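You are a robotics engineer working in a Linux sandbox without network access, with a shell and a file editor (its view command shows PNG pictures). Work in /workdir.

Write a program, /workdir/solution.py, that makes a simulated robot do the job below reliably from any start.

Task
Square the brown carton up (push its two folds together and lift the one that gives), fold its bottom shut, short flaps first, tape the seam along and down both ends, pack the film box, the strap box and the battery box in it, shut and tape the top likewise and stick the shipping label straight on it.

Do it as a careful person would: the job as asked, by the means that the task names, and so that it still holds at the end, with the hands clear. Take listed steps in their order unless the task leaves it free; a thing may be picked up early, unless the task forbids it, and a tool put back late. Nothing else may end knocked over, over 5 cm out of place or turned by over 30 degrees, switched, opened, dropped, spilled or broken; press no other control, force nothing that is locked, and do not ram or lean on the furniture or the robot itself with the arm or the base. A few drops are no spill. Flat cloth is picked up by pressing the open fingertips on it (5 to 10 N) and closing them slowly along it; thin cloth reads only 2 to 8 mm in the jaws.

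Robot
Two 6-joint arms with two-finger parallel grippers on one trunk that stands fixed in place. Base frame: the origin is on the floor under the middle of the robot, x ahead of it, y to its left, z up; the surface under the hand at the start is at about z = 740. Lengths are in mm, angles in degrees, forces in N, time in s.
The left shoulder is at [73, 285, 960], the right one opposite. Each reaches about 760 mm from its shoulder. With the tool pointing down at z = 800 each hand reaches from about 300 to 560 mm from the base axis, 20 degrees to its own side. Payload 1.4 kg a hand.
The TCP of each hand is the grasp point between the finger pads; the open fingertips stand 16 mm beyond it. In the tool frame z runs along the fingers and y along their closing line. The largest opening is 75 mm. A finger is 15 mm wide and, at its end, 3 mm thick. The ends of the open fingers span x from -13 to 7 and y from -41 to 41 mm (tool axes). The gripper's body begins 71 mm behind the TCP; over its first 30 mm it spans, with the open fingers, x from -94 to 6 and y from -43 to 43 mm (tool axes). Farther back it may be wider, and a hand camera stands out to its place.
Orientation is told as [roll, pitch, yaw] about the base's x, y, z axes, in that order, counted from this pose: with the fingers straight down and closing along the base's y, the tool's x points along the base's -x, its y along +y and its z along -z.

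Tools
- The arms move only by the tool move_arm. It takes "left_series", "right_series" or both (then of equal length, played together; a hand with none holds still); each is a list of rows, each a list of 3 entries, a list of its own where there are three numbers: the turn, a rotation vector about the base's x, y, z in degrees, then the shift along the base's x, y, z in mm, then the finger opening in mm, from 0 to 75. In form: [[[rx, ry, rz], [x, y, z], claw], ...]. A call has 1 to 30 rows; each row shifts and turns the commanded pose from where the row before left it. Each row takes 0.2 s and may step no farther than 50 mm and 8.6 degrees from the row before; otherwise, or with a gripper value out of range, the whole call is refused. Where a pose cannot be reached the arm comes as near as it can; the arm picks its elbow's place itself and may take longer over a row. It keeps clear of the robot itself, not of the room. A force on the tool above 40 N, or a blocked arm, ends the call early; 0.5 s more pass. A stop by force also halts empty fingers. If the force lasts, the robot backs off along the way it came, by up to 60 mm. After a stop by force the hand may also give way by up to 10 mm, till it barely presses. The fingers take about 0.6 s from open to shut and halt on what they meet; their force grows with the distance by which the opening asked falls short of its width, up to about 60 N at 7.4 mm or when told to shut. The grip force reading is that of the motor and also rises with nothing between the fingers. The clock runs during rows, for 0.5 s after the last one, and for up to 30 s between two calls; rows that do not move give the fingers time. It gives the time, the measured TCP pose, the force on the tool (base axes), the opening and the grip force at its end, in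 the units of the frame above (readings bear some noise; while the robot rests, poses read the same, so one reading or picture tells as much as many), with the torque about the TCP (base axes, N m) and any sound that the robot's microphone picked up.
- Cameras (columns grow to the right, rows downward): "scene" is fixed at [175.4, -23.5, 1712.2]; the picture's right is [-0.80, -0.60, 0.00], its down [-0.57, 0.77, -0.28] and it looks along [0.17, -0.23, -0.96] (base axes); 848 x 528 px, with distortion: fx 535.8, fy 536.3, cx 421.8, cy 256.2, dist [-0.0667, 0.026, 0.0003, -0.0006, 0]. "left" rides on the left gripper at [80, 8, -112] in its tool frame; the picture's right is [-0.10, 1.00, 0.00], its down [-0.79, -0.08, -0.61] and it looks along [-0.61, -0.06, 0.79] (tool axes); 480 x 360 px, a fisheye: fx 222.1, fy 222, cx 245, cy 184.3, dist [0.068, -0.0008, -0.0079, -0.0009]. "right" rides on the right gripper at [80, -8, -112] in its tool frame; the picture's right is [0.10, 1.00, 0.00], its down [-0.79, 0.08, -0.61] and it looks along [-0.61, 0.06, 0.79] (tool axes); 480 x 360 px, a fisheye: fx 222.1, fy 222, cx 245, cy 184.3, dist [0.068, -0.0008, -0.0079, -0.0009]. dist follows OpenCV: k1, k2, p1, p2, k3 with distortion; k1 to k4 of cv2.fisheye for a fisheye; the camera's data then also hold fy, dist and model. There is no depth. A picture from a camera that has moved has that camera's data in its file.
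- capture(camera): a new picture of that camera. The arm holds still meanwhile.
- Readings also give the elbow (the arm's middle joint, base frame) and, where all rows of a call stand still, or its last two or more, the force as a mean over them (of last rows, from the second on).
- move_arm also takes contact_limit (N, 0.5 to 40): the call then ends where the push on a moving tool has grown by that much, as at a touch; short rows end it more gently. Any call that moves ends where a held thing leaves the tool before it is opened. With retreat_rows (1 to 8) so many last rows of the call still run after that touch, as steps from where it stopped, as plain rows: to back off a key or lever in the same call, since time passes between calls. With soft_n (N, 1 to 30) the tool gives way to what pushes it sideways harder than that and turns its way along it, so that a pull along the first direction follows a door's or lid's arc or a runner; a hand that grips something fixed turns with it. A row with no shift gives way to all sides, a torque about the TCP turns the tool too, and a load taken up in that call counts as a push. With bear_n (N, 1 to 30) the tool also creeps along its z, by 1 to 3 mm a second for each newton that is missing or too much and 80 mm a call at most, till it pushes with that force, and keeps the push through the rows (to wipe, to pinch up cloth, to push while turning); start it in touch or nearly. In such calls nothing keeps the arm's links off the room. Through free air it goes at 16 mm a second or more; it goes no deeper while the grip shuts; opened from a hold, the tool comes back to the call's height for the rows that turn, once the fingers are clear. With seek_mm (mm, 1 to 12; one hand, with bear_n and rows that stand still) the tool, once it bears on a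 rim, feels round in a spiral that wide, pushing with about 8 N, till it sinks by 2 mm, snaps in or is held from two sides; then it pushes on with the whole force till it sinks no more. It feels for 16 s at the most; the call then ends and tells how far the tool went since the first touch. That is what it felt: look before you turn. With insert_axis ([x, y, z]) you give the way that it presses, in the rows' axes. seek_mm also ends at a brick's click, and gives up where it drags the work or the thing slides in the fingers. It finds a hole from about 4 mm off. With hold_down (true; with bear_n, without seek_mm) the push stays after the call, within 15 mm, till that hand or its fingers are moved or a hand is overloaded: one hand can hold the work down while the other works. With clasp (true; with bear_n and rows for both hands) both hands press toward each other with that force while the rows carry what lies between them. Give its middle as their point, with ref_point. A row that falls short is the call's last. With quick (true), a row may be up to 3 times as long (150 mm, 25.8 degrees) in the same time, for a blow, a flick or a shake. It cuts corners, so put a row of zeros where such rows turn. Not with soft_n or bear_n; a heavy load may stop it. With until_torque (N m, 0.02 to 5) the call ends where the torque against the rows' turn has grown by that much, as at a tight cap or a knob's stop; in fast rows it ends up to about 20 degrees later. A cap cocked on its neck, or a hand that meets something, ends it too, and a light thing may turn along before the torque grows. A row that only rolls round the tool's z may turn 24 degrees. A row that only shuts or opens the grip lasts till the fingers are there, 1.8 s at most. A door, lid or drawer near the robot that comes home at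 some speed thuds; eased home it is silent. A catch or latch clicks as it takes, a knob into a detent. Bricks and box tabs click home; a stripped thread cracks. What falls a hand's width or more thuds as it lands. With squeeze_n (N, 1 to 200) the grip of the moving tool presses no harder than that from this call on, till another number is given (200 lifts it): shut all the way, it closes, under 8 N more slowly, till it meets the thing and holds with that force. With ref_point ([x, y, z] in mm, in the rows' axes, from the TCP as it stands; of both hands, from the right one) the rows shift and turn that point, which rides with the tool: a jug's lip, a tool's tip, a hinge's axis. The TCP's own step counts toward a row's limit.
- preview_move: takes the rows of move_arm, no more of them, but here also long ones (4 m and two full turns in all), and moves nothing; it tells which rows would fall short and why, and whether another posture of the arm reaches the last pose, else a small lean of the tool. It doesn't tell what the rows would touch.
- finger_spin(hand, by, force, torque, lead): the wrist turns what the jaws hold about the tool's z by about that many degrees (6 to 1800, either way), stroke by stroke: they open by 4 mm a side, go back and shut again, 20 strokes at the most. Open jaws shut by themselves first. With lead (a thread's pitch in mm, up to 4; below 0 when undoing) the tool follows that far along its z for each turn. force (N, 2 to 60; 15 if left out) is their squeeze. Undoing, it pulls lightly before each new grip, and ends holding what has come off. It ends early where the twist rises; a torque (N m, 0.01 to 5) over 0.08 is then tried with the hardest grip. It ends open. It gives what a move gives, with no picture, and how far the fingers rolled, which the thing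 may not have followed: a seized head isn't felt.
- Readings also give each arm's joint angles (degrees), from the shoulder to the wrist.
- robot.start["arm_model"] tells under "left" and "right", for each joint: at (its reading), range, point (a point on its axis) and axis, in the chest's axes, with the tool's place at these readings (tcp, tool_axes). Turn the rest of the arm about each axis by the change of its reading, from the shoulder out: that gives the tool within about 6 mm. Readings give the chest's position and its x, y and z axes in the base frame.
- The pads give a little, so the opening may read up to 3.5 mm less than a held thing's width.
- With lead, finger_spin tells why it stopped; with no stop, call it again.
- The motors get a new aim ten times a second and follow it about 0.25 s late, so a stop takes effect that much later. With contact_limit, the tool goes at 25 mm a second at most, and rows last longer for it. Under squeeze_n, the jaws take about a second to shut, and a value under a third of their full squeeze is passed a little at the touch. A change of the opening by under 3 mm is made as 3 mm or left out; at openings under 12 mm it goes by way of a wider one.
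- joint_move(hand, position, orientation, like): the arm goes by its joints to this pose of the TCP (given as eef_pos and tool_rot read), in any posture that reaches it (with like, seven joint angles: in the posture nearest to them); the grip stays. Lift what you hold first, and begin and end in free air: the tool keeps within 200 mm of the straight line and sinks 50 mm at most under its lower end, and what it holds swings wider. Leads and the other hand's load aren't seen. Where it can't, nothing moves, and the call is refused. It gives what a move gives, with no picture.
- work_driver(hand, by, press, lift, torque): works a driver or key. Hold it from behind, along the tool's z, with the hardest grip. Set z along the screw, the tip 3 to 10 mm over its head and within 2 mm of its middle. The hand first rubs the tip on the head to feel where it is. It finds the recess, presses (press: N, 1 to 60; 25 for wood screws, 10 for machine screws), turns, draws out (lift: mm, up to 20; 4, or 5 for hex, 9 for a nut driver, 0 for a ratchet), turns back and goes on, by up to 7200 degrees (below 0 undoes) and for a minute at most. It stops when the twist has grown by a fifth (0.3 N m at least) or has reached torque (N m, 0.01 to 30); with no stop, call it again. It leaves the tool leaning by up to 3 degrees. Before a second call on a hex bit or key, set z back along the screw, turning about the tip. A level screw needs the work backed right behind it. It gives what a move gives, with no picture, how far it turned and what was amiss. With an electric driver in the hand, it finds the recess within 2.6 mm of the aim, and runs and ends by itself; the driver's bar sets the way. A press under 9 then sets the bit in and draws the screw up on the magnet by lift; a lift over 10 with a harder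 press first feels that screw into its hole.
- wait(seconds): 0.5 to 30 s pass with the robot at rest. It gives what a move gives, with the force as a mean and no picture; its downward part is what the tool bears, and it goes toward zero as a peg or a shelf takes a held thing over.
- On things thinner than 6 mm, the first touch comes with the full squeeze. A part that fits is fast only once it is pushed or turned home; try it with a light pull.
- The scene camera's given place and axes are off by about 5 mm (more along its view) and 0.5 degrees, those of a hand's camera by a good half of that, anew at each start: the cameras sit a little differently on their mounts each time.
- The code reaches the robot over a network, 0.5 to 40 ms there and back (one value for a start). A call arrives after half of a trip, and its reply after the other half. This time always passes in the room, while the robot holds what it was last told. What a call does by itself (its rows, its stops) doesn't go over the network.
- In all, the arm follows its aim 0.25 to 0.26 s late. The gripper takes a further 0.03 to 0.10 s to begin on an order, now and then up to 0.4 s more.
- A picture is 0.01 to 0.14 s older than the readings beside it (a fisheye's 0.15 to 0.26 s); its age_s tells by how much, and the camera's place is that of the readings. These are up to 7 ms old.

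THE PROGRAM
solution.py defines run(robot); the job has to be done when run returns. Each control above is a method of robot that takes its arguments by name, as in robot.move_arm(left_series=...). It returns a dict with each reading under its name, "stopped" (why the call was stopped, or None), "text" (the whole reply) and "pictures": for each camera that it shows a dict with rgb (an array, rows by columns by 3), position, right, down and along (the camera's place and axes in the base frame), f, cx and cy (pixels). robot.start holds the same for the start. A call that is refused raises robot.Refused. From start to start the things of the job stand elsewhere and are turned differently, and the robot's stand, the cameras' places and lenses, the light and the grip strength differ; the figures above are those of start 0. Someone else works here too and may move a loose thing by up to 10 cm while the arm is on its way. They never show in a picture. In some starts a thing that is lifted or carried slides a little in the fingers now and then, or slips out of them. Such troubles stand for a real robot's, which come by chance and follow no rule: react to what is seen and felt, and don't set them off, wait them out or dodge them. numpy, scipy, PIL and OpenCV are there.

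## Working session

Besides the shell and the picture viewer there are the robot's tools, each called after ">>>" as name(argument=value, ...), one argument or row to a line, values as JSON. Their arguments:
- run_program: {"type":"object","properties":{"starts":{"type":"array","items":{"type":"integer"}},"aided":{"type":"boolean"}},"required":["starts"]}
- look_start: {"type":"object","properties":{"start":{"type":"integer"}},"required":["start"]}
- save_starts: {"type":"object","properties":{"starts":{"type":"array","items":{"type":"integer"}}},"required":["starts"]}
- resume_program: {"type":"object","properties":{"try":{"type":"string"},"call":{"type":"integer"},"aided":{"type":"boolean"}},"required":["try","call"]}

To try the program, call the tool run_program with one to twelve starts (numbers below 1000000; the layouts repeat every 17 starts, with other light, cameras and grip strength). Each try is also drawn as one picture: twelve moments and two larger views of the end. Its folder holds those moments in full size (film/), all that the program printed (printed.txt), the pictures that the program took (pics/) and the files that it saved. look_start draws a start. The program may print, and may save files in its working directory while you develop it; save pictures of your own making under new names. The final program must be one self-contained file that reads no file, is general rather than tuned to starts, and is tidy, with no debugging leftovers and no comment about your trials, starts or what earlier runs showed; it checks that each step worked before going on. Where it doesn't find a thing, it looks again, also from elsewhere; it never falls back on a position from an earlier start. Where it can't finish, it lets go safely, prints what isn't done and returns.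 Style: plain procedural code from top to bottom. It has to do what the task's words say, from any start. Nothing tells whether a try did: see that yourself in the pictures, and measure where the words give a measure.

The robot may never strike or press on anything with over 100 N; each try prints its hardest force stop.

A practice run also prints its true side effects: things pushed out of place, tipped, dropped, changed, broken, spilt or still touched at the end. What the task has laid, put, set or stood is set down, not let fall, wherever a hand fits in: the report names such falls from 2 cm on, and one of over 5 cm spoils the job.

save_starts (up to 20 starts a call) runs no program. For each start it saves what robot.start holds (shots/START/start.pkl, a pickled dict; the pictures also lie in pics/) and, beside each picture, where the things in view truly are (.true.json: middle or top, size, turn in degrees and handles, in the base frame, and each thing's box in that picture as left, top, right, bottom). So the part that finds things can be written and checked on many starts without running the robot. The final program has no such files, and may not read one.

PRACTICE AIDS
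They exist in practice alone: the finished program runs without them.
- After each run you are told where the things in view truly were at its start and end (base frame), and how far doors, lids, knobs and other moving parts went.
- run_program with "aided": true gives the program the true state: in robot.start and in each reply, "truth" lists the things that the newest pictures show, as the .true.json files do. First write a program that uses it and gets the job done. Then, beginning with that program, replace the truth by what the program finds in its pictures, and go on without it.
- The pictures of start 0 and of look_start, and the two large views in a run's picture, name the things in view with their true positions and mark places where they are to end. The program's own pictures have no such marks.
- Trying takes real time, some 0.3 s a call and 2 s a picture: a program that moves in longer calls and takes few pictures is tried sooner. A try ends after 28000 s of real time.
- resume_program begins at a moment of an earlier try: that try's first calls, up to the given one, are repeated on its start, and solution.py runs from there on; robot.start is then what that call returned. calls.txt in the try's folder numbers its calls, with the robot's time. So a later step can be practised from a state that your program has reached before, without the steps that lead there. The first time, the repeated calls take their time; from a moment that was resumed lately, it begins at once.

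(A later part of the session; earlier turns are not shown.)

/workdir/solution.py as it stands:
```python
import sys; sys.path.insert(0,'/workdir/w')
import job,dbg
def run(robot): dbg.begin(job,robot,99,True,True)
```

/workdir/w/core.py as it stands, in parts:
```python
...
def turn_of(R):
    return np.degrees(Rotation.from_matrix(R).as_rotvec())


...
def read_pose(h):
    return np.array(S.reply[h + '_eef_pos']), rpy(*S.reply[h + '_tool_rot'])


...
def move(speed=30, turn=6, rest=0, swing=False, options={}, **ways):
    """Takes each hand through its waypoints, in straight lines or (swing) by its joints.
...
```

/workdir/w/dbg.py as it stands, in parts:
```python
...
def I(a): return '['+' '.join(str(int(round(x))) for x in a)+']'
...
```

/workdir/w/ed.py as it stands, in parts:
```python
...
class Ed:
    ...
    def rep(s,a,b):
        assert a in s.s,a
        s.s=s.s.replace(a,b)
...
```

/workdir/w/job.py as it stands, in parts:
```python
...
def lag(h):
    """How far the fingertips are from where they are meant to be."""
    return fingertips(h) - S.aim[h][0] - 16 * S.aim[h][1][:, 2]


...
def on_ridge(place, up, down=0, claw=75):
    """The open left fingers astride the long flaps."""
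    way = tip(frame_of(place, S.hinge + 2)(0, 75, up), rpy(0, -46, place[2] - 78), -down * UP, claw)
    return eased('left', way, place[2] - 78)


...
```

```bash
cd /workdir/w; sed -n 420,880p job.py
```

```text
def take_gun():
    travel(right=over_gun(swivelled(S.things['tape gun']), 75))
    check(still_there('right', 'tape gun'), 'the tape gun has moved')
    place = S.things['tape gun'] = swivelled(S.things['tape gun'])
    move(speed=15, rest=1, right=[at_handle(place, 50), at_handle(place)])
    grip(4, right=0)
    grip(3, right=0)
    show('right')  # DEV
    check(holds('right', 18, 27), 'the tape gun is not in the fingers')
    S.load['right'] = (5, gun_point(18, -3))


def put_gun_down():
    place = S.things['tape gun']
    move(swing=True, right=over_gun(place))
    move(speed=15, rest=1, right=[at_handle(place, 60), at_handle(place, 12)])
    S.load['right'] = None
    move(speed=8, rest=1, right=at_handle(place))
    grip(3, right=60)
    move(speed=20, right=[at_handle(place, 60), over_gun(place)])


def at_roller(place, y, up, slope, push=0, down=0):
    """The gun's roller on the line of the seam; at slope 90 its handle points straight up."""
    t = Rz(place[2])[:, 1]
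    u, v = -cos(slope) * t - sin(slope) * UP, cos(slope) * UP - sin(slope) * t
    R = frame(u * sin(GUN_LEAN) - np.cross(u, v) * cos(GUN_LEAN), x=u)
    return at(frame_of(place, S.hinge + 2)(0, y, up), R, gun_point(138, -48), push * t - down * UP)


def on_ridge(place, up, down=0, claw=75):
    """The open left fingers astride the long flaps."""
    way = tip(frame_of(place, S.hinge + 2)(0, 75, up), rpy(0, -46, place[2] - 78), -down * UP, claw)
    return eased('left', way, place[2] - 78)


def roller_place():
    p, R = pose('right')
    return (p + R @ gun_point(138, -48) - frame_of(S.carton, S.hinge + 2)(0, 0, 0)) @ Rz(S.carton[2])


def unwound():
    return ' '.join(S.heard).count('rip')


def lay_strip():
    """While the left hand holds the flaps shut, tapes up the right end and on past the middle of the seam."""
    def roll(*stages):
        move(speed=8, rest=1, right=[at_roller(place, *stage) for stage in stages])
        print(' roller', I(roller_place()), I(S.reply['right_wrist_force']), width('right'), unwound(), 'left', I(lag('left')))  # DEV

    place, S.heard = S.carton, []
    move(swing=True, right=at_roller(place, -190, 60, 100))
    try:
        move(speed=15, right=at_roller(place, -150, -40, 108))
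        roll((-126, -43, 108), (-126, -43, 108, 2), (-126, -43, 108, 3.5), (-126, -43, 108, 4.5), (-126, -43, 108, 5.5))
        roll((-126, -10, 105, 5.5, -1))
        check(unwound(), 'the tape does not stick on the wall')
        place = vec(*frame_of(place)(0, roller_place()[1] + 123, 0)[:2], place[2])
        roll((-122, 10, 100, 3, -1), (-112, 20, 95, 1, -1))
        roll((-100, 12, 90, 1, 4))
        check(roller_place()[2] > 0, 'the roller has missed the top')
        place, before = S.carton, unwound()
        roll((35, 12.5, 90, 1, 5))
        shot('taped')  # DEV
        check(unwound() > before + 1, 'the tape does not stick on the seam')
        move(speed=12, right=[at_roller(place, 35, 14, 118, 0, 3), at_roller(place, 20, 60, 120)])
    except Trouble:
        move(speed=12, right=at_roller(place, roller_place()[1] - 15, 60, 105))
        raise
    finally:
        move(speed=12, right=at_roller(place, -150, 110, 105))
        print('heard', S.heard)  # DEV


def tape_end():
    see_standing()
    take_gun()
    try:
        move(speed=15, right=[at_handle(S.things['tape gun'], 60), over_gun(S.things['tape gun'])])
        approach(left=on_ridge(S.carton, 75))
        move(speed=8, rest=2, left=[on_ridge(S.carton, *stage) for stage in ((50,), (25, 5, 70), (8, 7.5, 62))])
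        move(options=dict(quick=True), left=on_ridge(S.carton, 6, 14, 62))
        show('left'); shot('hold')  # DEV
        lay_strip()
        move(options=dict(quick=True), left=on_ridge(S.carton, 8, 4, 62))
        move(speed=15, left=on_ridge(S.carton, 75))
    finally:
        put_gun_down()
    S.flaps.update(far=90, near=90)


def pushers(place, half, lever, out=0, up=0):
    """A shut hand on the carton's far side and one on its near side, set to turn it clockwise."""
    Z, middle = Rz(place[2]), vec(*place[:2], S.hinge - 33 + up)
    arm = Z @ vec(half + out, -lever, 0)
    R = rpy(0, -52, -66 + place[2] / 9) @ Rz(-45 - place[2] / 2)
    return dict(left=eased('left', tip(middle - arm, R, claw=0)), right=eased('right', at(middle + arm, Z @ DOWN, (7, 0, 16), claw=0)))


def turn_quarter(done, half, lever):
    """Turns the carton on by a quarter, from a yaw of about -done."""
    see_standing()
    start, end = S.carton + (0, 0, done), S.work + (0, 0, -90)
    if start[2] > -78:
        approach(**pushers(start, half, lever, 25, 70))
        S.carton = (start + end) / 2 - (0, 0, done)
        move(speed=12, rest=1, **together(pushers(start, half, lever, 25), *[pushers(p, half, lever) for p in np.linspace(start, end, 7)]))
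        show(); shot('spun')  # DEV
        move(speed=15, **together(pushers(end, half, lever, 25), pushers(end, half, lever, 25, 80)))
        S.carton = end - (0, 0, done)
        see_standing()
    check(S.carton[2] + done < -78, 'it has not turned')
    S.carton = S.carton + (0, 0, 2 * done)


# ------------------------------------------------------------------ turning it over
def clasp(h, middle, yaw, pitch, dip, out=0, push=0):
    outside = Rz(yaw) @ vec(0, SIDE[h], 0)
    R = Rz(yaw) @ Ry(pitch) @ frame(vec(0, -SIDE[h] * cos(dip), -sin(dip)), x=(-1, 0, 0))
    return tip(middle + (116 + out) * outside, R, -push * outside, 0)


def carry_clasped(path):
    """Both hands clasp the end walls and take the carton through a row of middles, yaws and tilts."""
    hold = {h: max((min(leeway(h, clasp(h, middle, yaw, pitch + tilt, dip, 10)) for middle, yaw, tilt in path[::2]), pitch, dip)
                   for dip in (35, 45, 55) for pitch in range(-80, -15, 5)) for h in HANDS}
    print('clasp', hold)  # DEV

    def both(middle, yaw, tilt, out=0, push=0):
        return {h: clasp(h, middle, yaw, hold[h][1] + tilt, hold[h][2], out, push) for h in HANDS}

    (middle, yaw, tilt), (end, last_yaw, last_tilt) = path[0], path[-1]
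    approach(**both(middle + 60 * UP, yaw, last_tilt / 6, 45))
    move(speed=15, **both(*path[0], 25))
    move(speed=8, rest=2, **together(both(*path[0]), both(*path[0], 0, 7)))
    show(); shot('clasp')  # DEV
    move(speed=10, turn=4, rest=2, **together(*[both(*stage, 0, 7) for stage in path[1:]]))
    show(); shot('carried')  # DEV
    move(speed=8, rest=1, **both(*path[-1], 25))
    move(speed=20, **both(end + 50 * UP, last_yaw, last_tilt * 2 / 3, 60))
    S.carton = vec(*end[:2], last_yaw)


def tilt_over(goal, before, after):
    """Lays the carton on its far side. Its middle is so high above the table before and after.
    The hands tilt it past its balance, and the table turns it the rest of the way as it comes down."""
    places, path = np.linspace(S.carton, goal, 9), []
    for place, tilt, lift in zip(places, (0, 11, 22, 33, 44, 55, 66, 78, 90), (0, 20, 20, 20, 20, 20, 10, 0, -3)):
        path.append((vec(*place[:2], TABLE + before * cos(tilt) + after * sin(tilt) + lift), place[2], min(tilt, 68)))
    carry_clasped(path)


def slide_to_work_place():
    see_standing()
    if (abs(S.carton - S.work) > (25, 25, 10)).any():
        carry_clasped([(vec(*place[:2], S.hinge - 50), place[2], 0) for place in np.linspace(S.carton, S.work, 3)])
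        see_standing()
        check((abs(S.carton - S.work) < (25, 25, 10)).all(), 'it has not come along')


def lay_on_side():
    shapes = {'standing': standing_carton(917, 90, 90, 90), 'lying': lying_carton(90, 55)}
    if see_carton(shapes) == 'standing':
        tilt_over(S.work + (20, 0, 0), 126, 79)
        check(see_carton(shapes) == 'lying', 'it has fallen back')


def set_upright():
    S.hinge, S.flaps = 846, dict(far=0, near=0, short=0)
    shapes = {'lying': lying_carton(90, 55), 'upright': standing_carton(S.hinge)}
    if see_carton(shapes) == 'lying':
        tilt_over(S.work, 79, 55)
        check(see_carton(shapes) == 'upright', 'it has fallen back')
    S.height = 1010


def work_place():
    """Where the carton can stand and turn freely, with both hands reaching it."""
    def merit(place):
        ways = [('left', at_short_flap('left', place, -25, 55, 25)), ('left', at_short_flap('left', place, 22, -34, 8)),
                ('left', at_long_flap(place, 1, 0)), ('right', at_roller(place, -150, -40, 108)),
                ('left', clasp('left', vec(*place[:2], 792), 0, 0, 50, 10))]
        reach = min(leeway(h, way) for h, way in ways)
        return min(room(vec(*place[:2], TABLE)[None]) - 145, reach, 10) - np.hypot(place[0] - 430, place[1] + 180) / 12

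    return max((vec(x, y, 0) for x in range(400, 451, 10) for y in range(-180, -330, -10) if S.edge + 90 < x < max(S.edge + 245, 401)), key=merit)


# ------------------------------------------------------------------ packing
def at_box(name, place, lean=0, off=0, roll=0, up=0, claw=None):
    """A hand across a box, its camera toward the box's yaw. With lean its fingers point away from there."""
    u = Rz(place[2])[:, 0]
    p = vec(*place[:2], TABLE + BOXES[name][1][2] - 3 + up) + off * u
    return at(p, turned(u * roll) @ frame(-UP * cos(lean) - u * sin(lean), x=u), claw=claw)


def access(h, name, place, *how):
    """The leeway of a hand at a box and on its way up from there."""
    least = leeway(h, at_box(name, place, *how), (name,))
    if least < 3:
        return least - 50
    low = at_box(name, place, *how, 60)
    return min(least, *[leeway(h, between(low, raised(h, low), t), (name,)) for t in (0, 0.25, 0.5)])


def packing_grip(name, place):
    """The best upright grip of the right hand, as the carton needs it: its leeway, the turn of the box's yaw, and how."""
    off = 22 * (name == 'battery box')
    return max((min(access('right', name, place + (0, 0, turn), 0, off, roll), 30) - abs(roll) / 3, turn, (0, off, roll))
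               for turn in (0, 180) for roll in (-12, 0, 12))


def relay(name):
    """A hand, a grip and a free spot with which a box gets into the reach of the packing grip."""
    size, place = BOXES[name][1], S.things[name]
    outline = block(np.linspace(-0.5, 0.5, 5) * size[0], np.linspace(-0.5, 0.5, 3) * size[1], (0,))
    spots = [vec(x, y, yaw) for x in range(int(max(S.edge + 60, 270)), int(S.edge + 330), 30) for y in range(-480, 181, 30)
             for yaw in range(0, 180, 30) if 250 < np.hypot(x - 60, y + 300) < 545]
    spots = [(packing_grip(name, p)[0], p) for p in spots if room(frame_of(p, TABLE)(outline), but=(name,)) > 22]
    spots = sorted(spots, key=lambda t: -t[0])[:150]
    plans = []
    for h in HANDS:
        grips = [(min(access(h, name, place + (0, 0, turn), lean, off, roll), 25) - abs(lean) / 10 - off / 10 - abs(roll) / 3, turn, lean, off, roll)
                 for turn in (0, 180) for lean in (-30, -15, 0, 15, 30, 40, 50) for off in (0, size[0] / 2 - 18) for roll in (-20, -10, 0, 10, 20)]
        for taking, turn, lean, off, roll in sorted(grips)[-2:]:
            for again, goal in spots if taking > -20 else ():
                for end in (0, 180):
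                    merit = min(taking + 5, again, access(h, name, goal + (0, 0, end), lean, off, 0))
                    plans.append((min(merit, 25) - np.linalg.norm((goal - place)[:2]) / 100, h, turn, (lean, off, roll), goal + (0, 0, end)))
    if not plans:
        raise Trouble('the %s is out of reach' % name)
    return max(plans, key=lambda plan: plan[0])


def pick_box(h, name, turn, how):
    def way(up, claw=None):
        return at_box(name, S.things[name] + (0, 0, turn), *how, up, claw)

    breadth = BOXES[name][1][1]
    travel(**{h: way(70, 75)})
    check(still_there(h, name), 'the %s has moved' % name)
    move(speed=15, rest=1, **{h: [way(35), way(0)]})
    show(h)  # DEV
    grip(3, **{h: breadth - 12})
    check(holds(h, breadth - 6, breadth + 6), 'the %s is not in the fingers' % name)
    S.load[h] = (1.5, vec(0, 0, 15))
    move(speed=15, rest=1, **{h: way(50)})
    show(h)  # DEV


def set_box_down(h, name, goal, lean, off, roll=0):
    def way(up):
        return at_box(name, goal, lean, off, roll, up)

    travel(**{h: way(50)})
    move(speed=12, **{h: way(10)})
    S.load[h] = None
    move(speed=6, rest=1, **{h: way(0)})
    grip(2, **{h: 75})
    move(speed=20, **{h: way(60)})
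    S.things[name] = goal


def berth(name):
    """A box's place in the carton and the height of its underside. The two long boxes lie side by side
    on the floor and the small one across them, all clear of the short flaps' sweep."""
    x, turn, floor = {'film box': (39, 90, 748), 'strap box': (-39, 90, 748), 'battery box': (-11, 0, 788)}[name]
    return vec(*frame_of(S.carton)(x, 0, 0)[:2], S.carton[2] + turn), floor


def put_in(name):
    size, W, Z = BOXES[name][1], frame_of(S.carton), Rz(S.carton[2])
    top = berth(name)[1] + size[2]
    if name == 'battery box':
        ways = [at(W(x, 2, z), Z @ DOWN) for x, z in ((-38, 975), (-38, 845), (-33, top + 10), (-33, top - 3))]
    else:
        side = 1 if name == 'film box' else -1
        stages = (0, -12, 975, 0), (18, -12, 880, 6), (30, -8, 838, 10), (33, -3, 820, 10), (33, -3, top + 15, 10), (33, -3, top + 3, 10)
        ways = [at(W(side * x, y, z), Z @ Ry(-side * roll) @ rpy(0, 0, 90)) for x, y, z, roll in stages]
    ways[0] = eased('right', ways[0])
    approach(right=ways[0])
    move(speed=10, right=ways[1:-1])
    S.load['right'] = None
    move(speed=6, rest=1, right=ways[-1])
    show('right'); shot('in')  # DEV
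    check(lag('right')[2] < 16, 'the %s does not go down' % name)
    grip(2, right=size[1] + 8)
    move(speed=15, right=ways[-2::-1])


def is_packed(name):
    travel(right=eased('right', at(frame_of(S.carton)(0, -12, 1010), rpy(0, 0, S.carton[2] + 90))))
    pic, (place, floor) = glance('right'), berth(name)
    found, quality = locate(pic, box_shape(name, floor), place, 40, 18)
    versus(name, found, quality, pic); print('   berth', I(place))  # DEV
    return quality > 0.4


def pack(*names):
    """Packs whichever of these boxes is the handiest."""
    names = [name for name in names if name in S.things]
    see_standing()
    S.things['carton'] = S.carton
    for _ in range(3):
        find(*names)
        (merit, turn, how), name = max((packing_grip(name, S.things[name]), name) for name in names)
        if merit >= 8:
            break
        merit, h, turn, how, goal = relay(name)
        print(' relay', name, round(merit), h, turn, how, goal)  # DEV
        pick_box(h, name, turn, how)
        set_box_down(h, name, goal, *how[:2])
    else:
        raise Trouble('the %s cannot be brought into reach' % name)
    print(' direct', name, round(merit), turn, how)  # DEV
    pick_box('right', name, turn, how)
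    try:
        put_in(name)
    except Trouble:
        if holds('right', BOXES[name][1][1] - 6, BOXES[name][1][1] + 6):
            set_box_down('right', name, S.things[name] + (0, 0, turn), *how)
        raise
    check(is_packed(name), 'the %s is not to be seen in the carton' % name)
    del S.things[name], S.things['carton']
    S.work = work_place()


# ------------------------------------------------------------------ the label, and tidying up
def at_label(place, z, roll, along, up, slope, claw=None):
    """The left fingers above and below a label that lies at place and height z, so far along it."""
    return tip(frame_of(place, z)(along, 0, up), rpy(0, slope - 90, place[2]) @ Rz(roll), claw=claw)


def label_goal():
    return vec(*frame_of(S.carton)(32, 0, 0)[:2], S.carton[2] - 90)


def fetch_label():
    """Pinches the end of the label that stands out of the feeder and peels it off. Tells the hand's roll."""
    def way(roll, slope, along, up, claw=None):
        return at_label(S.things['label'], 815, roll, along, up, slope, claw)

    def merit(how):
        ways = [way(*how, -42, 0), way(*how, -120, 45), at_label(label_goal(), 848, how[0], -38, 12, 20)]
        return min(*[leeway('left', way, ('label',)) for way in ways], 15) - how[1] / 5

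    how = max(((roll, slope) for roll in (90, -90) for slope in (15, 22, 30, 38)), key=merit)
    print('label', how, round(merit(how)))  # DEV
    travel(left=way(*how, -95, 45, 40))
    check(still_there('left', 'label'), 'the label has moved')
    move(speed=10, rest=2, left=[way(*how, -75, 6), way(*how, -42, 0)])
    show('left'); shot('label', 130, c=vec(*S.things['label'][:2], 815))  # DEV
    grip(3, left=0)
    move(speed=8, left=[way(*how, -80, 10), way(*how, -120, 45)])
    move(speed=15, left=way(*how, -120, 140))
    show('left'); shot('held', cam='left')  # DEV
    return how[0]


def stick_label():
    see_standing()
    roll = fetch_label()
    goal = label_goal()
    W, R = frame_of(goal, 848), rpy(0, -15, 20)
    travel(left=at_label(goal, 848, roll, -20, 100, 20))
    move(speed=6, rest=1, left=[at_label(goal, 848, roll, -30, 35, 20), at_label(goal, 848, roll, -38, 12, 20)])
    show('left'); shot('lay', 130)  # DEV
    travel(right=tip(W(35, 0, 40), R, claw=0))
    move(speed=8, rest=2, right=[tip(W(35, 0, 0), R), tip(W(35, 0, 0), R, -5 * UP)])
    grip(3, left=14)
    move(speed=8, left=at_label(goal, 848, roll, -83, 20, 20))
    move(speed=20, left=at_label(goal, 848, roll, -100, 85, 20))
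    show('right'); shot('laid', 130)  # DEV
    for along, across in ((35, 0), (-5, 0), (-42, 22), (-42, -22), (42, -22), (42, 22)):
        p = W(along, across, 0)
        move(speed=12, rest=1, right=[tip(p + 20 * UP, R), tip(p, R), tip(p, R, -5 * UP)])
        move(speed=12, right=[tip(p, R), tip(p + 20 * UP, R)])
    see_standing()


def straighten_gun():
    """Sets the gun back as it first lay, with the hand the other way round."""
    def way(place, up=0, claw=None):
        return eased('right', at(frame_of(place, 769 + up)(-50, -17, 0), rpy(0, -5, place[2]), claw=claw), place[2])

    def at_home():
        find('tape gun')
        return (abs(S.things['tape gun'] - S.gun_home) < (20, 20, 10)).all()

    if not at_home():
        travel(right=way(S.things['tape gun'], 110, 75))
        check(still_there('right', 'tape gun'), 'it has moved')
        move(speed=15, rest=1, right=way(S.things['tape gun']))
        grip(4, right=0)
        move(speed=10, turn=3, rest=2, right=[way(S.things['tape gun'], 10), way(S.gun_home, 10), way(S.gun_home)])
        grip(3, right=60)
        move(speed=20, right=way(S.gun_home, 120))
        check(at_home(), 'it lies askew')


# ------------------------------------------------------------------ the job
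def shutting(end):
    return [('fold the short %s flaps' % end, fold_short_flaps),
            ('fold the far %s flap' % end, fold_long_flap, 'far', 1),
            ('fold the near %s flap' % end, fold_long_flap, 'near', -1),
            ('tape one end of the %s' % end, tape_end),
            ('turn the carton crosswise', turn_quarter, 0, 79, 88),
            ('turn its other end to the tape gun', turn_quarter, 90, 114, 54),
            ('tape the other end of the %s' % end, tape_end)]


STEPS = [('calibrate the cameras', survey),
         ('find the things', find_things),
         ('square the carton up', square_up),
         ('stand it bottom up', stand_up),
         *shutting('bottom'),
         ('lay the carton on its side', lay_on_side),
         ('set it upright', set_upright),
         ('pack the first long box', pack, 'film box', 'strap box'),
         ('pack the second long box', pack, 'film box', 'strap box'),
         ('pack the battery box', pack, 'battery box'),
         ('slide the carton to where it can be shut', slide_to_work_place),
         *shutting('top'),
         ('put the tape gun straight', straighten_gun),
         ('stick the label on', stick_label)]


def let_go():
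    """Opens the hands that are down at the work, draws them back and parks the arms."""
    for _ in range(3):
        with suppress(Trouble, S.robot.Refused):
            for h in HANDS:
                S.load[h] = None
                if S.aim[h][0][2] < S.height - 5:
                    move(rest=2, options=dict(squeeze_n=200), **{h: shifted(h, 0, min(width(h) + 20, 75))})
                    move(speed=15, **{h: eased(h, shifted(h, 15 * UP - 45 * S.aim[h][1][:, 2]))})
            return park()


def run(robot):
    start_arms(robot)
    S.teal, S.things, S.carton = {}, {}, vec(430, -160, 0)
    for number, (what, step, *arguments) in enumerate(STEPS):
        if skip(number): continue  # DEV
        for attempt in range(4):
            try:
                step(*arguments)
                break
            except (Trouble, robot.Refused) as trouble:
                print('Trying to %s: %s.' % (what, trouble))
                let_go()
                if D.once: return  # DEV
        else:
            print('Not done: %s.' % '; '.join(step[0] for step in STEPS[number:]))
            return
    park()
    if D.last < 25: return  # DEV
    print('The carton is packed, taped and labelled.')
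```

```bash
cd /workdir/w; cat see.py; cat dbg.py; cat mk.sh
```

```text
from core import *  # DEV


# ------------------------------------------------------------------ cameras
def project(pic, P):
    x, y, z = np.moveaxis((P - pic['position']) @ pic['axes'], -1, 0)
    k = pic['dist']
    if pic['model'] == 'fisheye':
        r = np.hypot(x, y) + 1e-9
        t = np.minimum(np.arctan2(r, z), 1.5)
        u, v = np.array([x, y]) * t * np.polyval([*k[3::-1], 1], t * t) / r
    else:
        x, y = np.array([x, y]) / np.maximum(z, 1)
        r2 = x * x + y * y
        s = 1 + r2 * (k[0] + r2 * (k[1] + r2 * k[4]))
        u = x * s + 2 * k[2] * x * y + k[3] * (r2 + 2 * x * x)
        v = y * s + 2 * k[3] * x * y + k[2] * (r2 + 2 * y * y)
    return np.stack([pic['f'] * u + pic['cx'], pic['fy'] * v + pic['cy']], -1)


def placed(pic, errors):
    """The picture with its camera's place, corrected by the errors of the camera and its arm."""
    camera = pic['camera']
    p, R = (0, np.eye(3)) if camera == 'scene' else fk(camera, pic['joints'], arm_model(camera, errors[6:]))
    return dict(pic, position=p + R @ (pic['place'] + errors[:3]), axes=R @ turned(errors[3:6]) @ pic['turn'])


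def take(camera):
    """A new picture. Its tones are redness, blueness and lightness, counted from the table's."""
    pic = dict(S.robot.capture(camera=camera)['pictures'][camera], camera=camera)
    pic['place'], pic['turn'] = np.array(pic['position']), np.array([pic['right'], pic['down'], pic['along']]).T
    if camera != 'scene':
        p, R = read_pose(camera)
        pic.update(place=(pic['place'] - p) @ R, turn=R.T @ pic['turn'], joints=joints(camera))
    r, g, b = np.log(cv2.GaussianBlur(pic['rgb'].astype(np.float32), (0, 0), 0.7) + 4).transpose(2, 0, 1)
    tones = np.dstack([r - g, b - g, g])
    teal = (abs(r - g + 0.4) < 0.22) & (abs(b - g) < 0.18) & (g > 4)
    if teal.mean() > 0.04 or camera not in S.teal:
        S.teal[camera] = np.median(tones[teal], axis=0) if teal.any() else vec(-0.34, -0.02, 4.8)
    pic['tones'] = (tones - S.teal[camera]).astype(np.float32)
    S.keep(pic)  # DEV
    return placed(pic, S.errors[camera])


def sample(image, uv):
    return cv2.remap(image, uv.astype(np.float32), None, cv2.INTER_LINEAR, borderValue=(9, 9, 9))


COLOURS = {'table': ((-0.25, 0.16), (-0.09, 0.12), (-1.3, 0.6)),
           'floor': ((0.33, 0.55), (-0.2, 0.1), (-1.3, 0.6)),
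           'brown': ((0.44, 0.8), (-0.58, -0.2), (-1.6, 0.6)),
           'deep brown': ((0.55, 0.85), (-0.85, -0.35), (-3, -0.6)),
           'green': ((-1.2, 0.2), (-0.7, -0.13), (-1.6, 0.6)),
           'blue': ((-1.2, 0.22), (0.17, 1.2), (-1.8, 0.6)),
           'cream': ((0.27, 0.5), (-0.19, 0.02), (-0.6, 1.2)),
           'white': ((0.22, 0.48), (-0.1, 0.12), (0.1, 1.2)),
           'dark': ((0.1, 0.48), (-0.1, 0.25), (-3, -0.12)),
           'orange': ((0.66, 1.1), (-1.6, -0.58), (-1.8, 0.6)),
           'red': ((1.12, 3), (-0.5, 0.2), (-2.5, 0.3))}


def coloured(tones, colour):
    low, high = np.array(COLOURS[colour]).T
    match = ((tones > low) & (tones < high)).all(-1).astype(np.float32)
    return np.maximum(match, coloured(tones, 'deep brown')) if colour == 'brown' else match


# ------------------------------------------------------------------ finding things
def block(x, y, z):
    return np.array([(a, b, c) for a in x for b in y for c in z], float)


def drum(x, y, radius, z):
    return np.array([(x + radius * cos(a), y + radius * sin(a), c) for a in range(0, 360, 20) for c in z])


def frame_of(place, z=0):
    """Turns coordinates of a thing at place (x, y, yaw) into those of the base."""
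    return lambda *p: vec(place[0], place[1], z) + np.squeeze(np.array(p, float)) @ Rz(place[2]).T


def plan_view(pic, centre, half, step):
    """The picture as it lies on the level plane through centre, with x down the rows."""
    grid = np.arange(-(half // step), half // step + 1) * step
    P = centre + np.dstack([*np.meshgrid(grid, grid, indexing='ij'), np.zeros((len(grid),) * 2)])
    return dict(tones=sample(pic['tones'], project(pic, P)), points=P, eye=pic['position'], step=step)


def paint(view, shape, place):
    """Which of a shape's layers each pixel of the view would show, 0 for none."""
    eye, corner = view['eye'], view['points'][0, 0]
    image = np.zeros(view['tones'].shape[:2], np.uint8)
    for number, (colour, solids) in enumerate(shape, 1):
        for solid in solids:
            rays = frame_of(place)(solid) - eye
            P = eye + rays * ((corner[2] - eye[2]) / np.minimum(rays[:, 2:], -5))
            outline = cv2.convexHull(((P - corner)[:, 1::-1] / view['step'] * 16).astype(np.int32))
            cv2.fillConvexPoly(image, outline, number, shift=4)
    return image


def evidence(view, shape):
    """For each layer of a shape, how far each pixel speaks for it or against it."""
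    table = coloured(view['tones'], 'table')
    return [coloured(view['tones'], colour) - table for colour, solids in shape]


def extent(shape):
    P = np.vstack([solid for colour, solids in shape for solid in solids])
    return (P[:, 2].min() + P[:, 2].max()) / 2, np.hypot(P[:, 0], P[:, 1]).max()


def ring(image, gap, breadth):
    near, far = [cv2.dilate(image, np.ones((2 * n + 1,) * 2)) > 0 for n in (gap, gap + breadth)]
    return far & ~near


def search(pic, shape, near, reach, turn):
    """The rough place, within reach and turn of near, that suits a shape standing free on the table."""
    z, radius = extent(shape)
    half = radius * 1.3 + 60
    view, small = [plan_view(pic, vec(*near[:2], z), h, 4) for h in (half + reach, half)]
    inside = evidence(view, shape)
    around = coloured(view['tones'], 'table') - coloured(view['tones'], shape[-1][0])
    best, rim = [], len(small['tones']) // 2
    for yaw in near[2] + np.arange(-turn, turn + 1, 6):
        image = paint(small, shape, (*near[:2], yaw))
        pairs = [(w, image == number) for number, w in enumerate(inside, 1)] + [(0.7 * around, ring(image, 1, 3))]
        score = sum(cv2.matchTemplate(w, np.float32(mask / (mask.sum() + 1)), cv2.TM_CCORR) for w, mask in pairs)
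        i, j = np.unravel_index(score.argmax(), score.shape)
        best.append((score.max(), *view['points'][i + rim, j + rim, :2], yaw))
    return np.array(max(best)[1:])


def fit(pic, shape, place, steps=(8, 4, 2, 1)):
    """The best place near the given one, and how well it suits: 1 if the shape has its colours all over,
    less where bare table shows within its outline or its colour goes on outside."""
    z, radius = extent(shape)
    view = plan_view(pic, vec(*place[:2], z), radius * 1.5 + 70, 1 + radius // 120 * 0.5)
    weights = evidence(view, shape)

    def shown(p):
        image = paint(view, shape, p)
        return np.concatenate([w[image == number] for number, w in enumerate(weights, 1)])

    ways = [np.array(w) * (1, 1, 60 / radius) for w in np.vstack([np.eye(3), -np.eye(3)])]
    score = shown(place).sum()
    for step in steps:
        for _ in range(12):
            better, p = max(((shown(place + step * w).sum(), place + step * w) for w in ways), key=lambda t: t[0])
            if better <= score:
                break
            score, place = better, p
    within = shown(place)
    spilt = np.sum(weights[-1][ring(paint(view, shape, place), 0, 20)] > 0)
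    return place, (within.sum() - spilt) / (len(within) + 1)


def locate(pic, shape, near, reach=110, turn=30):
    return fit(pic, shape, search(pic, shape, near, reach, turn))


def lying_carton(angle, far=126):
    """The carton on its side, its side walls at that angle to the table."""
    low = [block((-126, far), (y,), (743,)) for y in (-113, 113)]
    high = [edge + vec(0, -154 * cos(angle), 5 + 150 * sin(angle)) for edge in low]
    return [('brown', [np.vstack(wall) for wall in (low, high, (low[0], high[0]), (low[1], high[1]))])]


def standing_carton(hinge, far=0, near=0, short=0):
    """The carton on end, with its upper flaps folded in by so many degrees."""
    solids = [block((-78, 78), (-113, 113), (TABLE, hinge))]
    for s, long in ((1, far), (-1, near)):
        solids.append(np.vstack([block((s * (78 - r * sin(long)),), (-111, 111), (hinge + r * cos(long),)) for r in (0, 75)]))
        solids.append(np.vstack([block((-74, 74), (s * (113 - r * sin(short)),), (hinge + r * cos(short),)) for r in (0, 72)]))
    return [('brown', solids)]


def box_shape(name, floor):
    colour, size = BOXES[name]
    return [(colour, [block(*np.outer(size[:2], (-0.5, 0.5)), (floor, floor + size[2]))])]


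BOXES = {'film box': ('green', vec(114, 56, 38)), 'strap box': ('cream', vec(100, 50, 40)),
         'battery box': ('blue', vec(76, 48, 30))}
SHAPES = {name: box_shape(name, TABLE) for name in BOXES}
SHAPES['tape gun'] = [('orange', [drum(37, 8, 54, (745, 793))]),
                      ('red', [drum(37, 8, 35, (796,)), block((-150, -26), (-29, -5), (754, 784))])]
SHAPES['label'] = [('dark', [block((-34, 85), (-60, 60), (TABLE, 813))]),
                   ('white', [block((-57, 57), (-38, 38), (815,))])]
FLAT_CARTON = [('brown', [block((-125, 125), (-258, 108), (745, 751))])]


# ------------------------------------------------------------------ calibration
SPREAD = {'scene': [6] * 3 + [0.5] * 3, 'landmarks': [50, 50, 10] + [20] * 4}
SPREAD['left'] = SPREAD['right'] = [2.5] * 3 + [0.3] * 3 + [9, 9, 5, 0.7, 0.7, 0.1] + [1, 1, 1, 2.5, 2, 4]


def landmarks(marks):
    """Points on the edges of the flat carton and of the table, and the edges' outward normals."""
    carton = [(x, s * (185 if abs(x) < 50 else 182), 750 - 2.5 * s, 0, s, 0)
              for x in (-110, -90, -70, -30, -10, 10, 30, 70, 90, 110) for s in (1, -1)]
    carton += [(s * 126, y, 752.5, s, 0, 0) for y in range(-175, 25, 12) for s in (1, -1)]
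    carton += [(s * 124, y, 747, s, 0, 0) for y in range(50, 180, 20) for s in (1, -1)]
    carton = np.array(carton, float)
    near, far, right, left = marks[3:]
    table = [(x, y, TABLE, s, 0, 0) for x, s in ((near, -1), (far, 1)) for y in np.linspace(right + 30, left - 30, 40)]
    table += [(x, y, TABLE, 0, s, 0) for y, s in ((right, -1), (left, 1)) for x in np.linspace(near + 30, far - 30, 24)]
    both = np.vstack([np.c_[frame_of(marks)(carton[:, :3] - vec(0, 75, 0)), carton[:, 3:] @ Rz(marks[2]).T], table])
    return both[:, :3], both[:, 3:], np.arange(len(both)) < len(carton)


def edges(pic, marks, reach):
    """Looks across each landmark for its edge: which were found, where, and the way across."""
    P, normal, of_carton = landmarks(marks)
    uv = project(pic, P)
    across = (project(pic, P + np.cross(normal, UP)) - uv)[:, ::-1] * (1, -1)
    across *= np.sign(((project(pic, P + normal) - uv) * across).sum(1, keepdims=True))
    across /= np.linalg.norm(across, axis=1, keepdims=True) + 1e-9
    steps = np.arange(-reach - 4, reach + 4.1, 0.5)
    lines = uv[:, None] + steps[:, None] * across[:, None]
    tones, rgb = sample(pic['tones'], lines), sample(pic['rgb'].astype(np.float32), lines)
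    brown, table, floor = [coloured(tones, colour) for colour in ('brown', 'table', 'floor')]

    def ahead(a, n):
        return np.roll(a, -n, 1)

    fits = np.where(of_carton[:, None], ahead(brown, -5) * ahead(brown, -8) * (1 - ahead(brown, 5)) * ahead(table, 8),
                    ahead(table, -5) * ahead(table, -8) * ahead(floor, 5) * ahead(floor, 8))
    signal = np.where(of_carton[:, None], rgb[..., 0], rgb[..., 1] - rgb[..., 0])
    drop = ahead(signal, -2) - ahead(signal, 2)
    best = (drop * fits)[:, 8:-8].argmax(1) + 8
    rows, around = np.arange(len(P))[:, None], best[:, None] + np.arange(-3, 4)
    weight = np.maximum(drop[rows, around] - 0.3 * drop[rows, best[:, None]], 1e-9)
    offset = (weight * steps[around]).sum(1) / weight.sum(1)
    found = (drop * fits)[rows[:, 0], best] > 10
    return found, (uv + across * offset[:, None])[found], across[found]


def calibrate(pics, marks):
    """Finds the errors of arms and cameras with which all pictures agree about the landmarks.
    Returns the landmarks and the pixels by which they still disagree."""
    cuts = np.cumsum([len(s) for s in SPREAD.values()])[:-1]
    spread = np.concatenate(list(SPREAD.values()))

    def parts(x):
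        errors = dict(zip(SPREAD, np.split(x * spread, cuts)))
        return errors, marks + errors['landmarks']

    def misses(x, seen):
        errors, now = parts(x)
        P = landmarks(now)[0]
        return np.concatenate([((project(placed(pic, errors[pic['camera']]), P[found]) - uv) * across).sum(1)
                               for pic, (found, uv, across) in zip(pics, seen)])

    x = np.zeros(len(spread))
    for reach in (40, 30, 20, 12, 8, 5, 3, 3):
        errors, now = parts(x)
        seen = [edges(placed(pic, errors[pic['camera']]), now, reach) for pic in pics]
        miss = misses(x, seen)
        slope = np.array([misses(x + d, seen) - miss for d in np.eye(len(x)) * 0.01]).T / 0.01
        step = np.zeros(len(x))
        for _ in range(8):
            weighted = slope.T * (0.5 / (1 + ((miss + slope @ step) / (0.2 * reach)) ** 2))
            step = -np.linalg.solve(weighted @ slope + np.eye(len(x)), weighted @ miss + x)
        x += step
    S.errors, now = parts(x)
    S.arm = {h: arm_model(h, S.errors[h][6:]) for h in HANDS}
    return now, np.median(abs(miss))


def table_edges(pic):
    """Its near, far, right and left edge, as far as the picture shows the table."""
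    view = plan_view(pic, vec(550, -200, TABLE), 900, 4)
    table = cv2.morphologyEx(coloured(view['tones'], 'table'), cv2.MORPH_OPEN, np.ones((5, 5)))
    P = view['points'][table > 0]
    return np.r_[np.percentile(P[:, 0], (0.2, 99.8)), np.percentile(P[:, 1], (0.2, 99.8))]
"""development hooks: logging against the truth, pictures, saved states for resuming"""
from see import *
import pickle,os,sys,time
np.set_printoptions(precision=1,suppress=True,linewidth=200)
ST='/workdir/w/st3/';os.makedirs(ST,exist_ok=True)
class D: once=False;first=0;last=99;calls=0;k=0;truth={};dry=False;shots=True;robot=None;key=None;pics=[]
def I(a): return '['+' '.join(str(int(round(x))) for x in a)+']'
class Counted:
    def __init__(s,r): s.r=r;s.start=r.start;s.Refused=r.Refused
    def __getattr__(s,n):
        def call(**k):
            D.calls+=1;r=getattr(s.r,n)(**k)
            if n=='capture' and 'truth' in r: D.truth={t['name']:t for t in r['truth']}
            return r
        return call
def begin(job,robot,last=99,shots=True,once=False):
    D.once=once
    sys.stdout=open('log.txt','w',buffering=1)
    D.first,D.last,D.calls,D.k,D.state,D.shots,D.pics=0,last,0,0,None,shots,[];S.keep=lambda p:D.pics.append({k:v for k,v in p.items() if k!='tones'}|dict(truth=D.truth,call=D.calls,teal=S.teal[p['camera']]))
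    r=robot.start
    if r['time']>0:
        key=np.array([r['time'],r['left_eef_pos'][0],r['right_eef_pos'][1]])
        d,_,f=min((np.abs((np.array([float(x) for x in f[:-4].split('_')])-key)*[2,1,1]).max(),-os.path.getmtime(ST+f),f) for f in os.listdir(ST))
        assert d<3,('no state',d)
        D.first,D.calls,D.state=pickle.load(open(ST+f,'rb'))
    try: job.run(Counted(robot))
    finally:
        if not D.dry: pickle.dump(dict(pics=D.pics,errors=S.errors),open('D.pkl','wb'))
        print('END t',S.reply['time'],'calls',D.calls)
def skip(n):
    if n<D.first or n>D.last+1: return True
    if n==D.first and D.state: S.__dict__.update(D.state)
    r=S.reply
    if not D.dry: pickle.dump((n,D.calls,{k:v for k,v in S.__dict__.items() if k not in('robot','reply','keep')}),open(ST+'%s_%s_%s.pkl'%(r['time'],r['left_eef_pos'][0],r['right_eef_pos'][1]),'wb'))
    print('== step',n,'call',D.calls,'t',r['time']);return n>D.last
def show(*hs):
    for h in hs or HANDS:
        p,R=pose(h);a=S.aim[h]
        print(f" {h[0]} tip{I(p+16*R[:,2])} err{I(p+16*R[:,2]-a[0]-16*a[1][:,2])}{I(turn_of(R@a[1].T))} F{I(S.reply[h+'_wrist_force'])} w{width(h)}")
def crop(pic,c,r,name,im=None):
    u,v=project(pic,c);k=int(r*pic['f']/np.linalg.norm(c-pic['position']))
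    im=cv2.getRectSubPix(np.ascontiguousarray(pic['rgb'][:,:,::-1]) if im is None else im,(2*k,2*k),(float(u),float(v)))
    D.k+=1;cv2.imwrite(f's{D.k:02d}_{name}.png',cv2.resize(im,(400,400),interpolation=cv2.INTER_CUBIC))
def ang():
    s=''
    for n,t in sorted(D.truth.items()):
        if 'now' in t and abs(t['now'])>1: s+=' '+''.join(w[:2] for w in n.split()[2:])+f"={t['now']:.0f}"
    t=D.truth.get('brown carton');return s+(f" {I(t['centre'])} {t['yaw']} {t['tilt']}" if t else '')
def shot(name,r=250,cam='scene',c=None):
    if D.dry or not D.shots: return
    pic=take(cam);print('   ',name,ang())
    if cam=='scene': crop(pic,vec(*S.carton[:2],850) if c is None else c,r,name)
    else: D.k+=1;cv2.imwrite(f's{D.k:02d}_{name}.png',cv2.resize(pic['rgb'][:,:,::-1],(400,300),interpolation=cv2.INTER_AREA))
def overlay(pic,shape,place,im=None,col=(0,255,255)):
    im=pic['rgb'][:,:,::-1].copy() if im is None else im
    for c,solids in shape:
        for s in solids: cv2.polylines(im,[cv2.convexHull((project(pic,frame_of(place)(s))*16).astype(np.int32))],True,col,1,cv2.LINE_AA,4)
    return im
def versus(name,place,quality,pic,key=None,shapes=None):
    if place is None: print('  see',name,'nothing');return
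    t=D.truth.get({'label':'shipping label','tape gun':'red tape gun'}.get(name,name))
    if name=='carton':
        tr=ang()
        if D.shots and key!=0: crop(pic,vec(*place[:2],850),250,'see',overlay(pic,shapes[key],place))
    else: tr=f"true {I(t.get('centre',t.get('top')))} {t['yaw']}" if t else ''
    print(f"  see {name} {pic['camera']} {I(place)} q{quality:.2f} {key if key is not None else ''}",tr)
#!/bin/bash
# mk.sh LAST [shots]: development solution.py that runs w/job.py up to step LAST
cat > /workdir/solution.py <<X
import sys; sys.path.insert(0,'/workdir/w')
import job,dbg
def run(robot): dbg.begin(job,robot,${1:-99},${2:-True},${3:-False})
X
```

```bash
cd /workdir/w; for r in 079 081 082; do d=$(ls -d ../runs/${r}_*); echo $d; grep -n -i -E "STOP|blocked| l tip|roller" $d/log.txt | cut -c1-200 | head -30; done; ls ../runs/082_start24; tail -5 ../runs/082_start24/calls.txt | cut -c1-400
```

```text
../runs/079_start24
5: l tip[406 -91 916] err[0 4 -4][1 -1 0] F[-1 -1 17] w62.0
7: roller [1 -119 -33] [4 -10 -1] 21.8 1 left [-2 3 -5]
8: roller [4 -117 1] [0 -6 -8] 21.8 2 left [-2 2 -5]
9: roller [7 -96 34] [0 -1 -9] 21.8 3 left [-2 2 -5]
10: roller [0 -83 17] [2 -2 6] 21.8 4 left [-2 2 -5]
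11: roller [5 44 18] [-2 -4 -1] 21.8 7 left [-2 2 -5]
16: l tip[516 -98 884] err[-2 3 0][0 0 0] F[-8 5 -2] w0.0
22: l tip[480 -63 882] err[-4 3 -2][0 0 0] F[-9 4 -1] w0.0
30: l tip[394 -95 913] err[-15 13 -7][3 3 0] F[1 5 22] w62.0
32: roller [1 -127 -35] [4 -11 -2] 21.8 1 left [-15 14 -8]
33: roller [4 -128 0] [0 -6 -10] 21.8 2 left [-15 14 -8]
34: roller [5 -105 33] [0 -2 -10] 21.8 3 left [-15 14 -8]
35: roller [-3 -94 19] [3 -3 5] 21.8 3 left [-15 13 -8]
36: roller [5 46 19] [-2 -4 -2] 21.8 6 left [-15 14 -8]
46: l tip[398 -79 869] err[-6 0 3][-1 0 -1] F[-2 12 2] w0.0
49: l tip[447 -67 820] err[-3 -1 4][0 0 0] F[-9 10 1] w0.0
60: l tip[436 -61 823] err[-4 -2 4][-1 0 0] F[-2 10 -2] w0.0
63: l tip[430 -66 796] err[0 0 4][0 -1 1] F[0 7 3] w0.0
75: l tip[369 98 756] err[-5 1 -5][0 0 -1] F[0 -1 2] w74.6
76: l tip[365 99 803] err[-9 2 -8][0 1 -1] F[0 0 -5] w48.4
93: l tip[539 67 758] err[-4 0 -1][0 0 -1] F[1 0 3] w75.0
94: l tip[534 70 796] err[-10 3 -14][0 2 -1] F[-1 0 -4] w55.4
108: l tip[361 305 745] err[-5 1 -6][0 1 0] F[2 1 2] w75.0
109: l tip[363 303 797] err[-3 -1 -4][-1 1 0] F[0 0 -4] w47.3
../runs/081_start24
3: l tip[406 -74 805] err[0 1 1][0 -1 1] F[-5 6 4] w14.7
8: l tip[458 -86 887] err[-3 4 -1][0 1 1] F[4 -1 4] w2.6
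10: l tip[444 -87 872] err[-4 4 -4][0 1 0] F[-1 2 9] w2.6
12: l tip[438 -87 860] err[-4 4 -4][0 0 0] F[0 1 7] w2.6
14: l tip[435 -88 850] err[-4 4 -4][0 0 0] F[-3 5 9] w2.6
18: l tip[368 -97 887] err[1 1 -2][0 -2 0] F[-6 3 5] w2.6
20: l tip[383 -96 875] err[2 1 -1][0 -2 1] F[-4 3 6] w2.6
22: l tip[389 -95 863] err[4 2 -1][0 -2 1] F[-4 2 8] w2.6
24: l tip[392 -95 851] err[3 2 -2][0 -1 1] F[-2 2 8] w2.4
30:STOP row 2 (left hand): the arm was blocked (hand on something outside)
31:Trying to tape one end of the top: an arm was stopped on its way.
../runs/082_start24
5:STOP row 1 (left hand): the arm was blocked (hand on something outside)
6:Trying to tape one end of the top: an arm was stopped on its way.
D.pkl
calls.txt
film
film.png
log.txt
pics
printed.txt
s01_see.png
solution.py
507 1048.5 s move_arm
508 1049.8 s move_arm
509 1051.2 s move_arm
510 1052.3 s move_arm
511 1058.0 s move_arm
```

```bash
cd /workdir/w; cat ed.py; python3 - <<'E'
from ed import *
with Ed('job.py') as e:
    e.rep("""        move(options=dict(quick=True), left=on_ridge(S.carton, 6, 14, 62))
""","""        try:  # EXP
            for f in (9,10.5,12,13,14,15,16,17,18):  # EXP
                move(rest=1, left=on_ridge(S.carton, 6, f, 62))  # EXP
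                print('hold', f, round(np.linalg.norm(S.sent['left'][0]-read_pose('left')[0])), I(turn_of(S.sent['left'][1]@read_pose('left')[1].T)), I(lag('left')), S.reply['left_wrist_force'])  # EXP
        except Trouble:  # EXP
            move(speed=8, rest=2, left=[on_ridge(S.carton, *stage) for stage in ((25, 5, 70), (8, 7.5, 62))])  # EXP
        move(left=on_ridge(S.carton, 6, 10, 62))
""")
    e.rep("move(options=dict(quick=True), left=on_ridge(S.carton, 8, 4, 62))","move(left=on_ridge(S.carton, 8, 4, 62))")
E
./mk.sh 99 True True
```

```text
"""tiny editing helper: with Ed('job.py') as e: e.rep(a,b); e.sub(start,end,new)"""
class Ed:
    def __init__(s,f): s.f=f;s.s=open(f).read()
    def __enter__(s): return s
    def __exit__(s,t,*a):
        if t is None: open(s.f,'w').write(s.s)
    def rep(s,a,b):
        assert a in s.s,a
        s.s=s.s.replace(a,b)
    def sub(s,a,b,new):
        i=s.s.index(a);j=s.s.index(b,i+1) if b else len(s.s)
        s.s=s.s[:i]+new+s.s[j:]
```

>>> resume_program(
  try="081_start24",
  call=484,
  aided=true,
)

```text
start 24: the program ran to its end; ended at 1064 s after 32 calls; force stops 0; side effects: none; picture: runs/083_start24/film.png
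truly, at the start (base frame, mm): brown carton middle [391.0, -138.0, 742.0], turned -86.0 degrees; film box middle [529.0, 60.0, 759.0], turned 175.0 degrees; brown carton inside top [346.0, -141.0, 818.0], turned -86.0 degrees; strap box middle [367.0, 78.0, 760.0], turned 55.0 degrees; battery box middle [363.0, 308.0, 755.0], turned 100.0 degrees; shipping label middle [500.0, 229.0, 815.0], turned -72.0 degrees; brown carton front bottom flap middle [302.0, -144.0, 742.0], turned to 0.0 degrees (shut 90.0, open 0.0); brown carton left wall middle [388.0, -103.0, 748.0], turned to 2.0 degrees (shut 90.0, open 0.0); brown carton left bottom flap middle [304.0, -109.0, 748.0], turned to 0.0 degrees (shut 90.0, open 0.0); brown carton back wall middle [401.0, -288.0, 751.0], turned to 178.0 degrees (shut 90.0, open 0.0); brown carton back bottom flap middle [313.0, -294.0, 751.0], turned to 0.0 degrees (shut 90.0, open 0.0); brown carton left top flap middle [473.0, -97.0, 748.0], turned to 0.0 degrees (shut 90.0, open 0.0); brown carton front top flap middle [480.0, -132.0, 742.0], turned to 0.0 degrees (shut 90.0, open 0.0); brown carton back top flap middle [490.0, -281.0, 751.0], turned to 0.0 degrees (shut 90.0, open 0.0); red tape gun middle [414.0, -516.0, 769.0], turned 10.0 degrees; carton leaflet middle [739.0, -114.0, 873.0], turned -79.0 degrees
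truly, at the end (base frame, mm): brown carton middle [342.0, -187.0, 792.0], turned 96.0 degrees; film box middle [449.0, -182.0, 766.0], turned 97.0 degrees; shipping label middle [500.0, 229.0, 815.0], turned -72.0 degrees
truly, parts that move: brown carton front bottom flap turns from 90 (shut) to 0 (open) degrees: 0 at the start, 0 to 90.1 on the way, 90 at the end; brown carton left wall turns from 90 (shut) to 0 (open) degrees: 2 at the start, 2 to 88.8 on the way, 88.8 at the end; brown carton left bottom flap turns from 90 (shut) to 0 (open) degrees: 0 at the start, 0 to 89.7 on the way, 89.7 at the end; brown carton back wall turns from 90 (shut) to 0 (open) degrees: 178 at the start, 91.2 to 178 on the way, 91.2 at the end; brown carton back bottom flap turns from 90 (shut) to 0 (open) degrees: 0 at the start, 0 to 0 on the way, 0 at the end; brown carton left top flap turns from 90 (shut) to 0 (open) degrees: 0 at the start, 0 to 90 on the way, 87.9 at the end; brown carton front top flap turns from 90 (shut) to 0 (open) degrees: 0 at the start, 0 to 90.3 on the way, 51.2 at the end; brown carton back top flap turns from 90 (shut) to 0 (open) degrees: 0 at the start, 0 to 89.1 on the way, 50.7 at the end
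```

```bash
cd /workdir/w; cat > lg.sh <<'E'
#!/bin/bash
# lg.sh [n-th last run] : filtered log
sed -E 's/ (ba|fr|le|ri)(bofl|wa)=[-0-9]+//g' $(ls -d /workdir/runs/*|tail -${1:-1}|head -1)/log.txt | cut -c1-${W:-130}
E
chmod +x lg.sh; ./lg.sh
```

```text
== step 20 call 484 t 1004.3
  see carton scene [420 -180 5] q0.83 standing  [342 -189 792] 95.0 90
  see tape gun right [410 -500 17] q0.70  true [407 -502 769] 16.0
 r tip[356 -532 750] err[-6 1 -4][0 0 0] F[-2 1 3] w21.8
hold 9 88 [12 11 1] [-1 5 -4] [0.0, 1.3, 11.8]
hold 10.5 96 [13 12 1] [-2 6 -7] [0.4, 0.1, 13.1]
hold 12 107 [15 13 1] [-3 5 -8] [1.2, -0.7, 15.2]
STOP row 2 (left hand): the arm was blocked (hand on something outside)
STOP row 1 (left hand): the arm was blocked (hand on something outside)
Trying to tape one end of the top: an arm was stopped on its way.
PARKLAG left [-9 9 -12]
END t 1064.3 calls 516
```

```bash
cd /workdir; grep -h -i "blocked" -r runs/*/printed.txt runs/*/log.txt 2>/dev/null | grep -i command | cut -c1-420 | sed -E 's/[-0-9.]+/N/g' | sort | uniq -c | sort -rn | head -5; grep -h -i "blocked" -r runs/*/log.txt | sed -E 's/[0-9]+/N/g' | cut -c1-100| sort | uniq -c | sort -rn | head
```

```text
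     10 STOP stopped in row N (right hand): the arm was blocked (hand on something outside); the commanded pose is now the measured one
      5 STOP stopped in row N (left hand): the arm was blocked (hand on something outside); the commanded pose is now the measured one
      2  t=N r tip[N N N] err[N N N] [N N N] F[N N N] wN q[N N N N N N] stopped in row N (right hand): the arm was blocked (hand on something outside); the commanded pose is now the measured one
      2  t=N l tip[N N N] err[N N N] [N N N] F[N N N] wN q[N N N N N N] stopped in row N (right hand): the arm was blocked (hand on something outside); the commanded pose is now the measured one
      1 down roller [N N N] psi N F [N N N] T [N, N, N] w N stopped in row N (right hand): the arm was blocked; the commanded pose is now the measured one
     10 STOP stopped in row N (right hand): the arm was blocked (hand on something outside); the commanded p
      6 STOP row N (left hand): the arm was blocked (hand on something outside)
      5 STOP stopped in row N (left hand): the arm was blocked (hand on something outside); the commanded po
      1 down roller [N -N N] psi N F [-N -N N] T [N.N, N.N, N.N] w N.N stopped in row N (right hand): the ar
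      1 STOP stopped in row N (right hand): the arm was blocked; the commanded pose is now the measured one
      1  t=N.N r tip[N -N N] err[N -N N] [-N -N N] F[N -N -N] wN.N q[-N N N N N N] stopped in row N (right h
      1  t=N.N r tip[N -N N] err[N -N N] [-N -N -N] F[N -N N] wN.N q[N N N N N N] stopped in row N (right ha
      1  t=N.N l tip[N N N] err[N N N] [N N N] F[N N N] wN.N q[N N N N N N] stopped in row N (right hand): t
      1  t=N.N l tip[N N N] err[N N N] [N N N] F[-N N N] wN.N q[N N N N N N] stopped in row N (right hand): 
```

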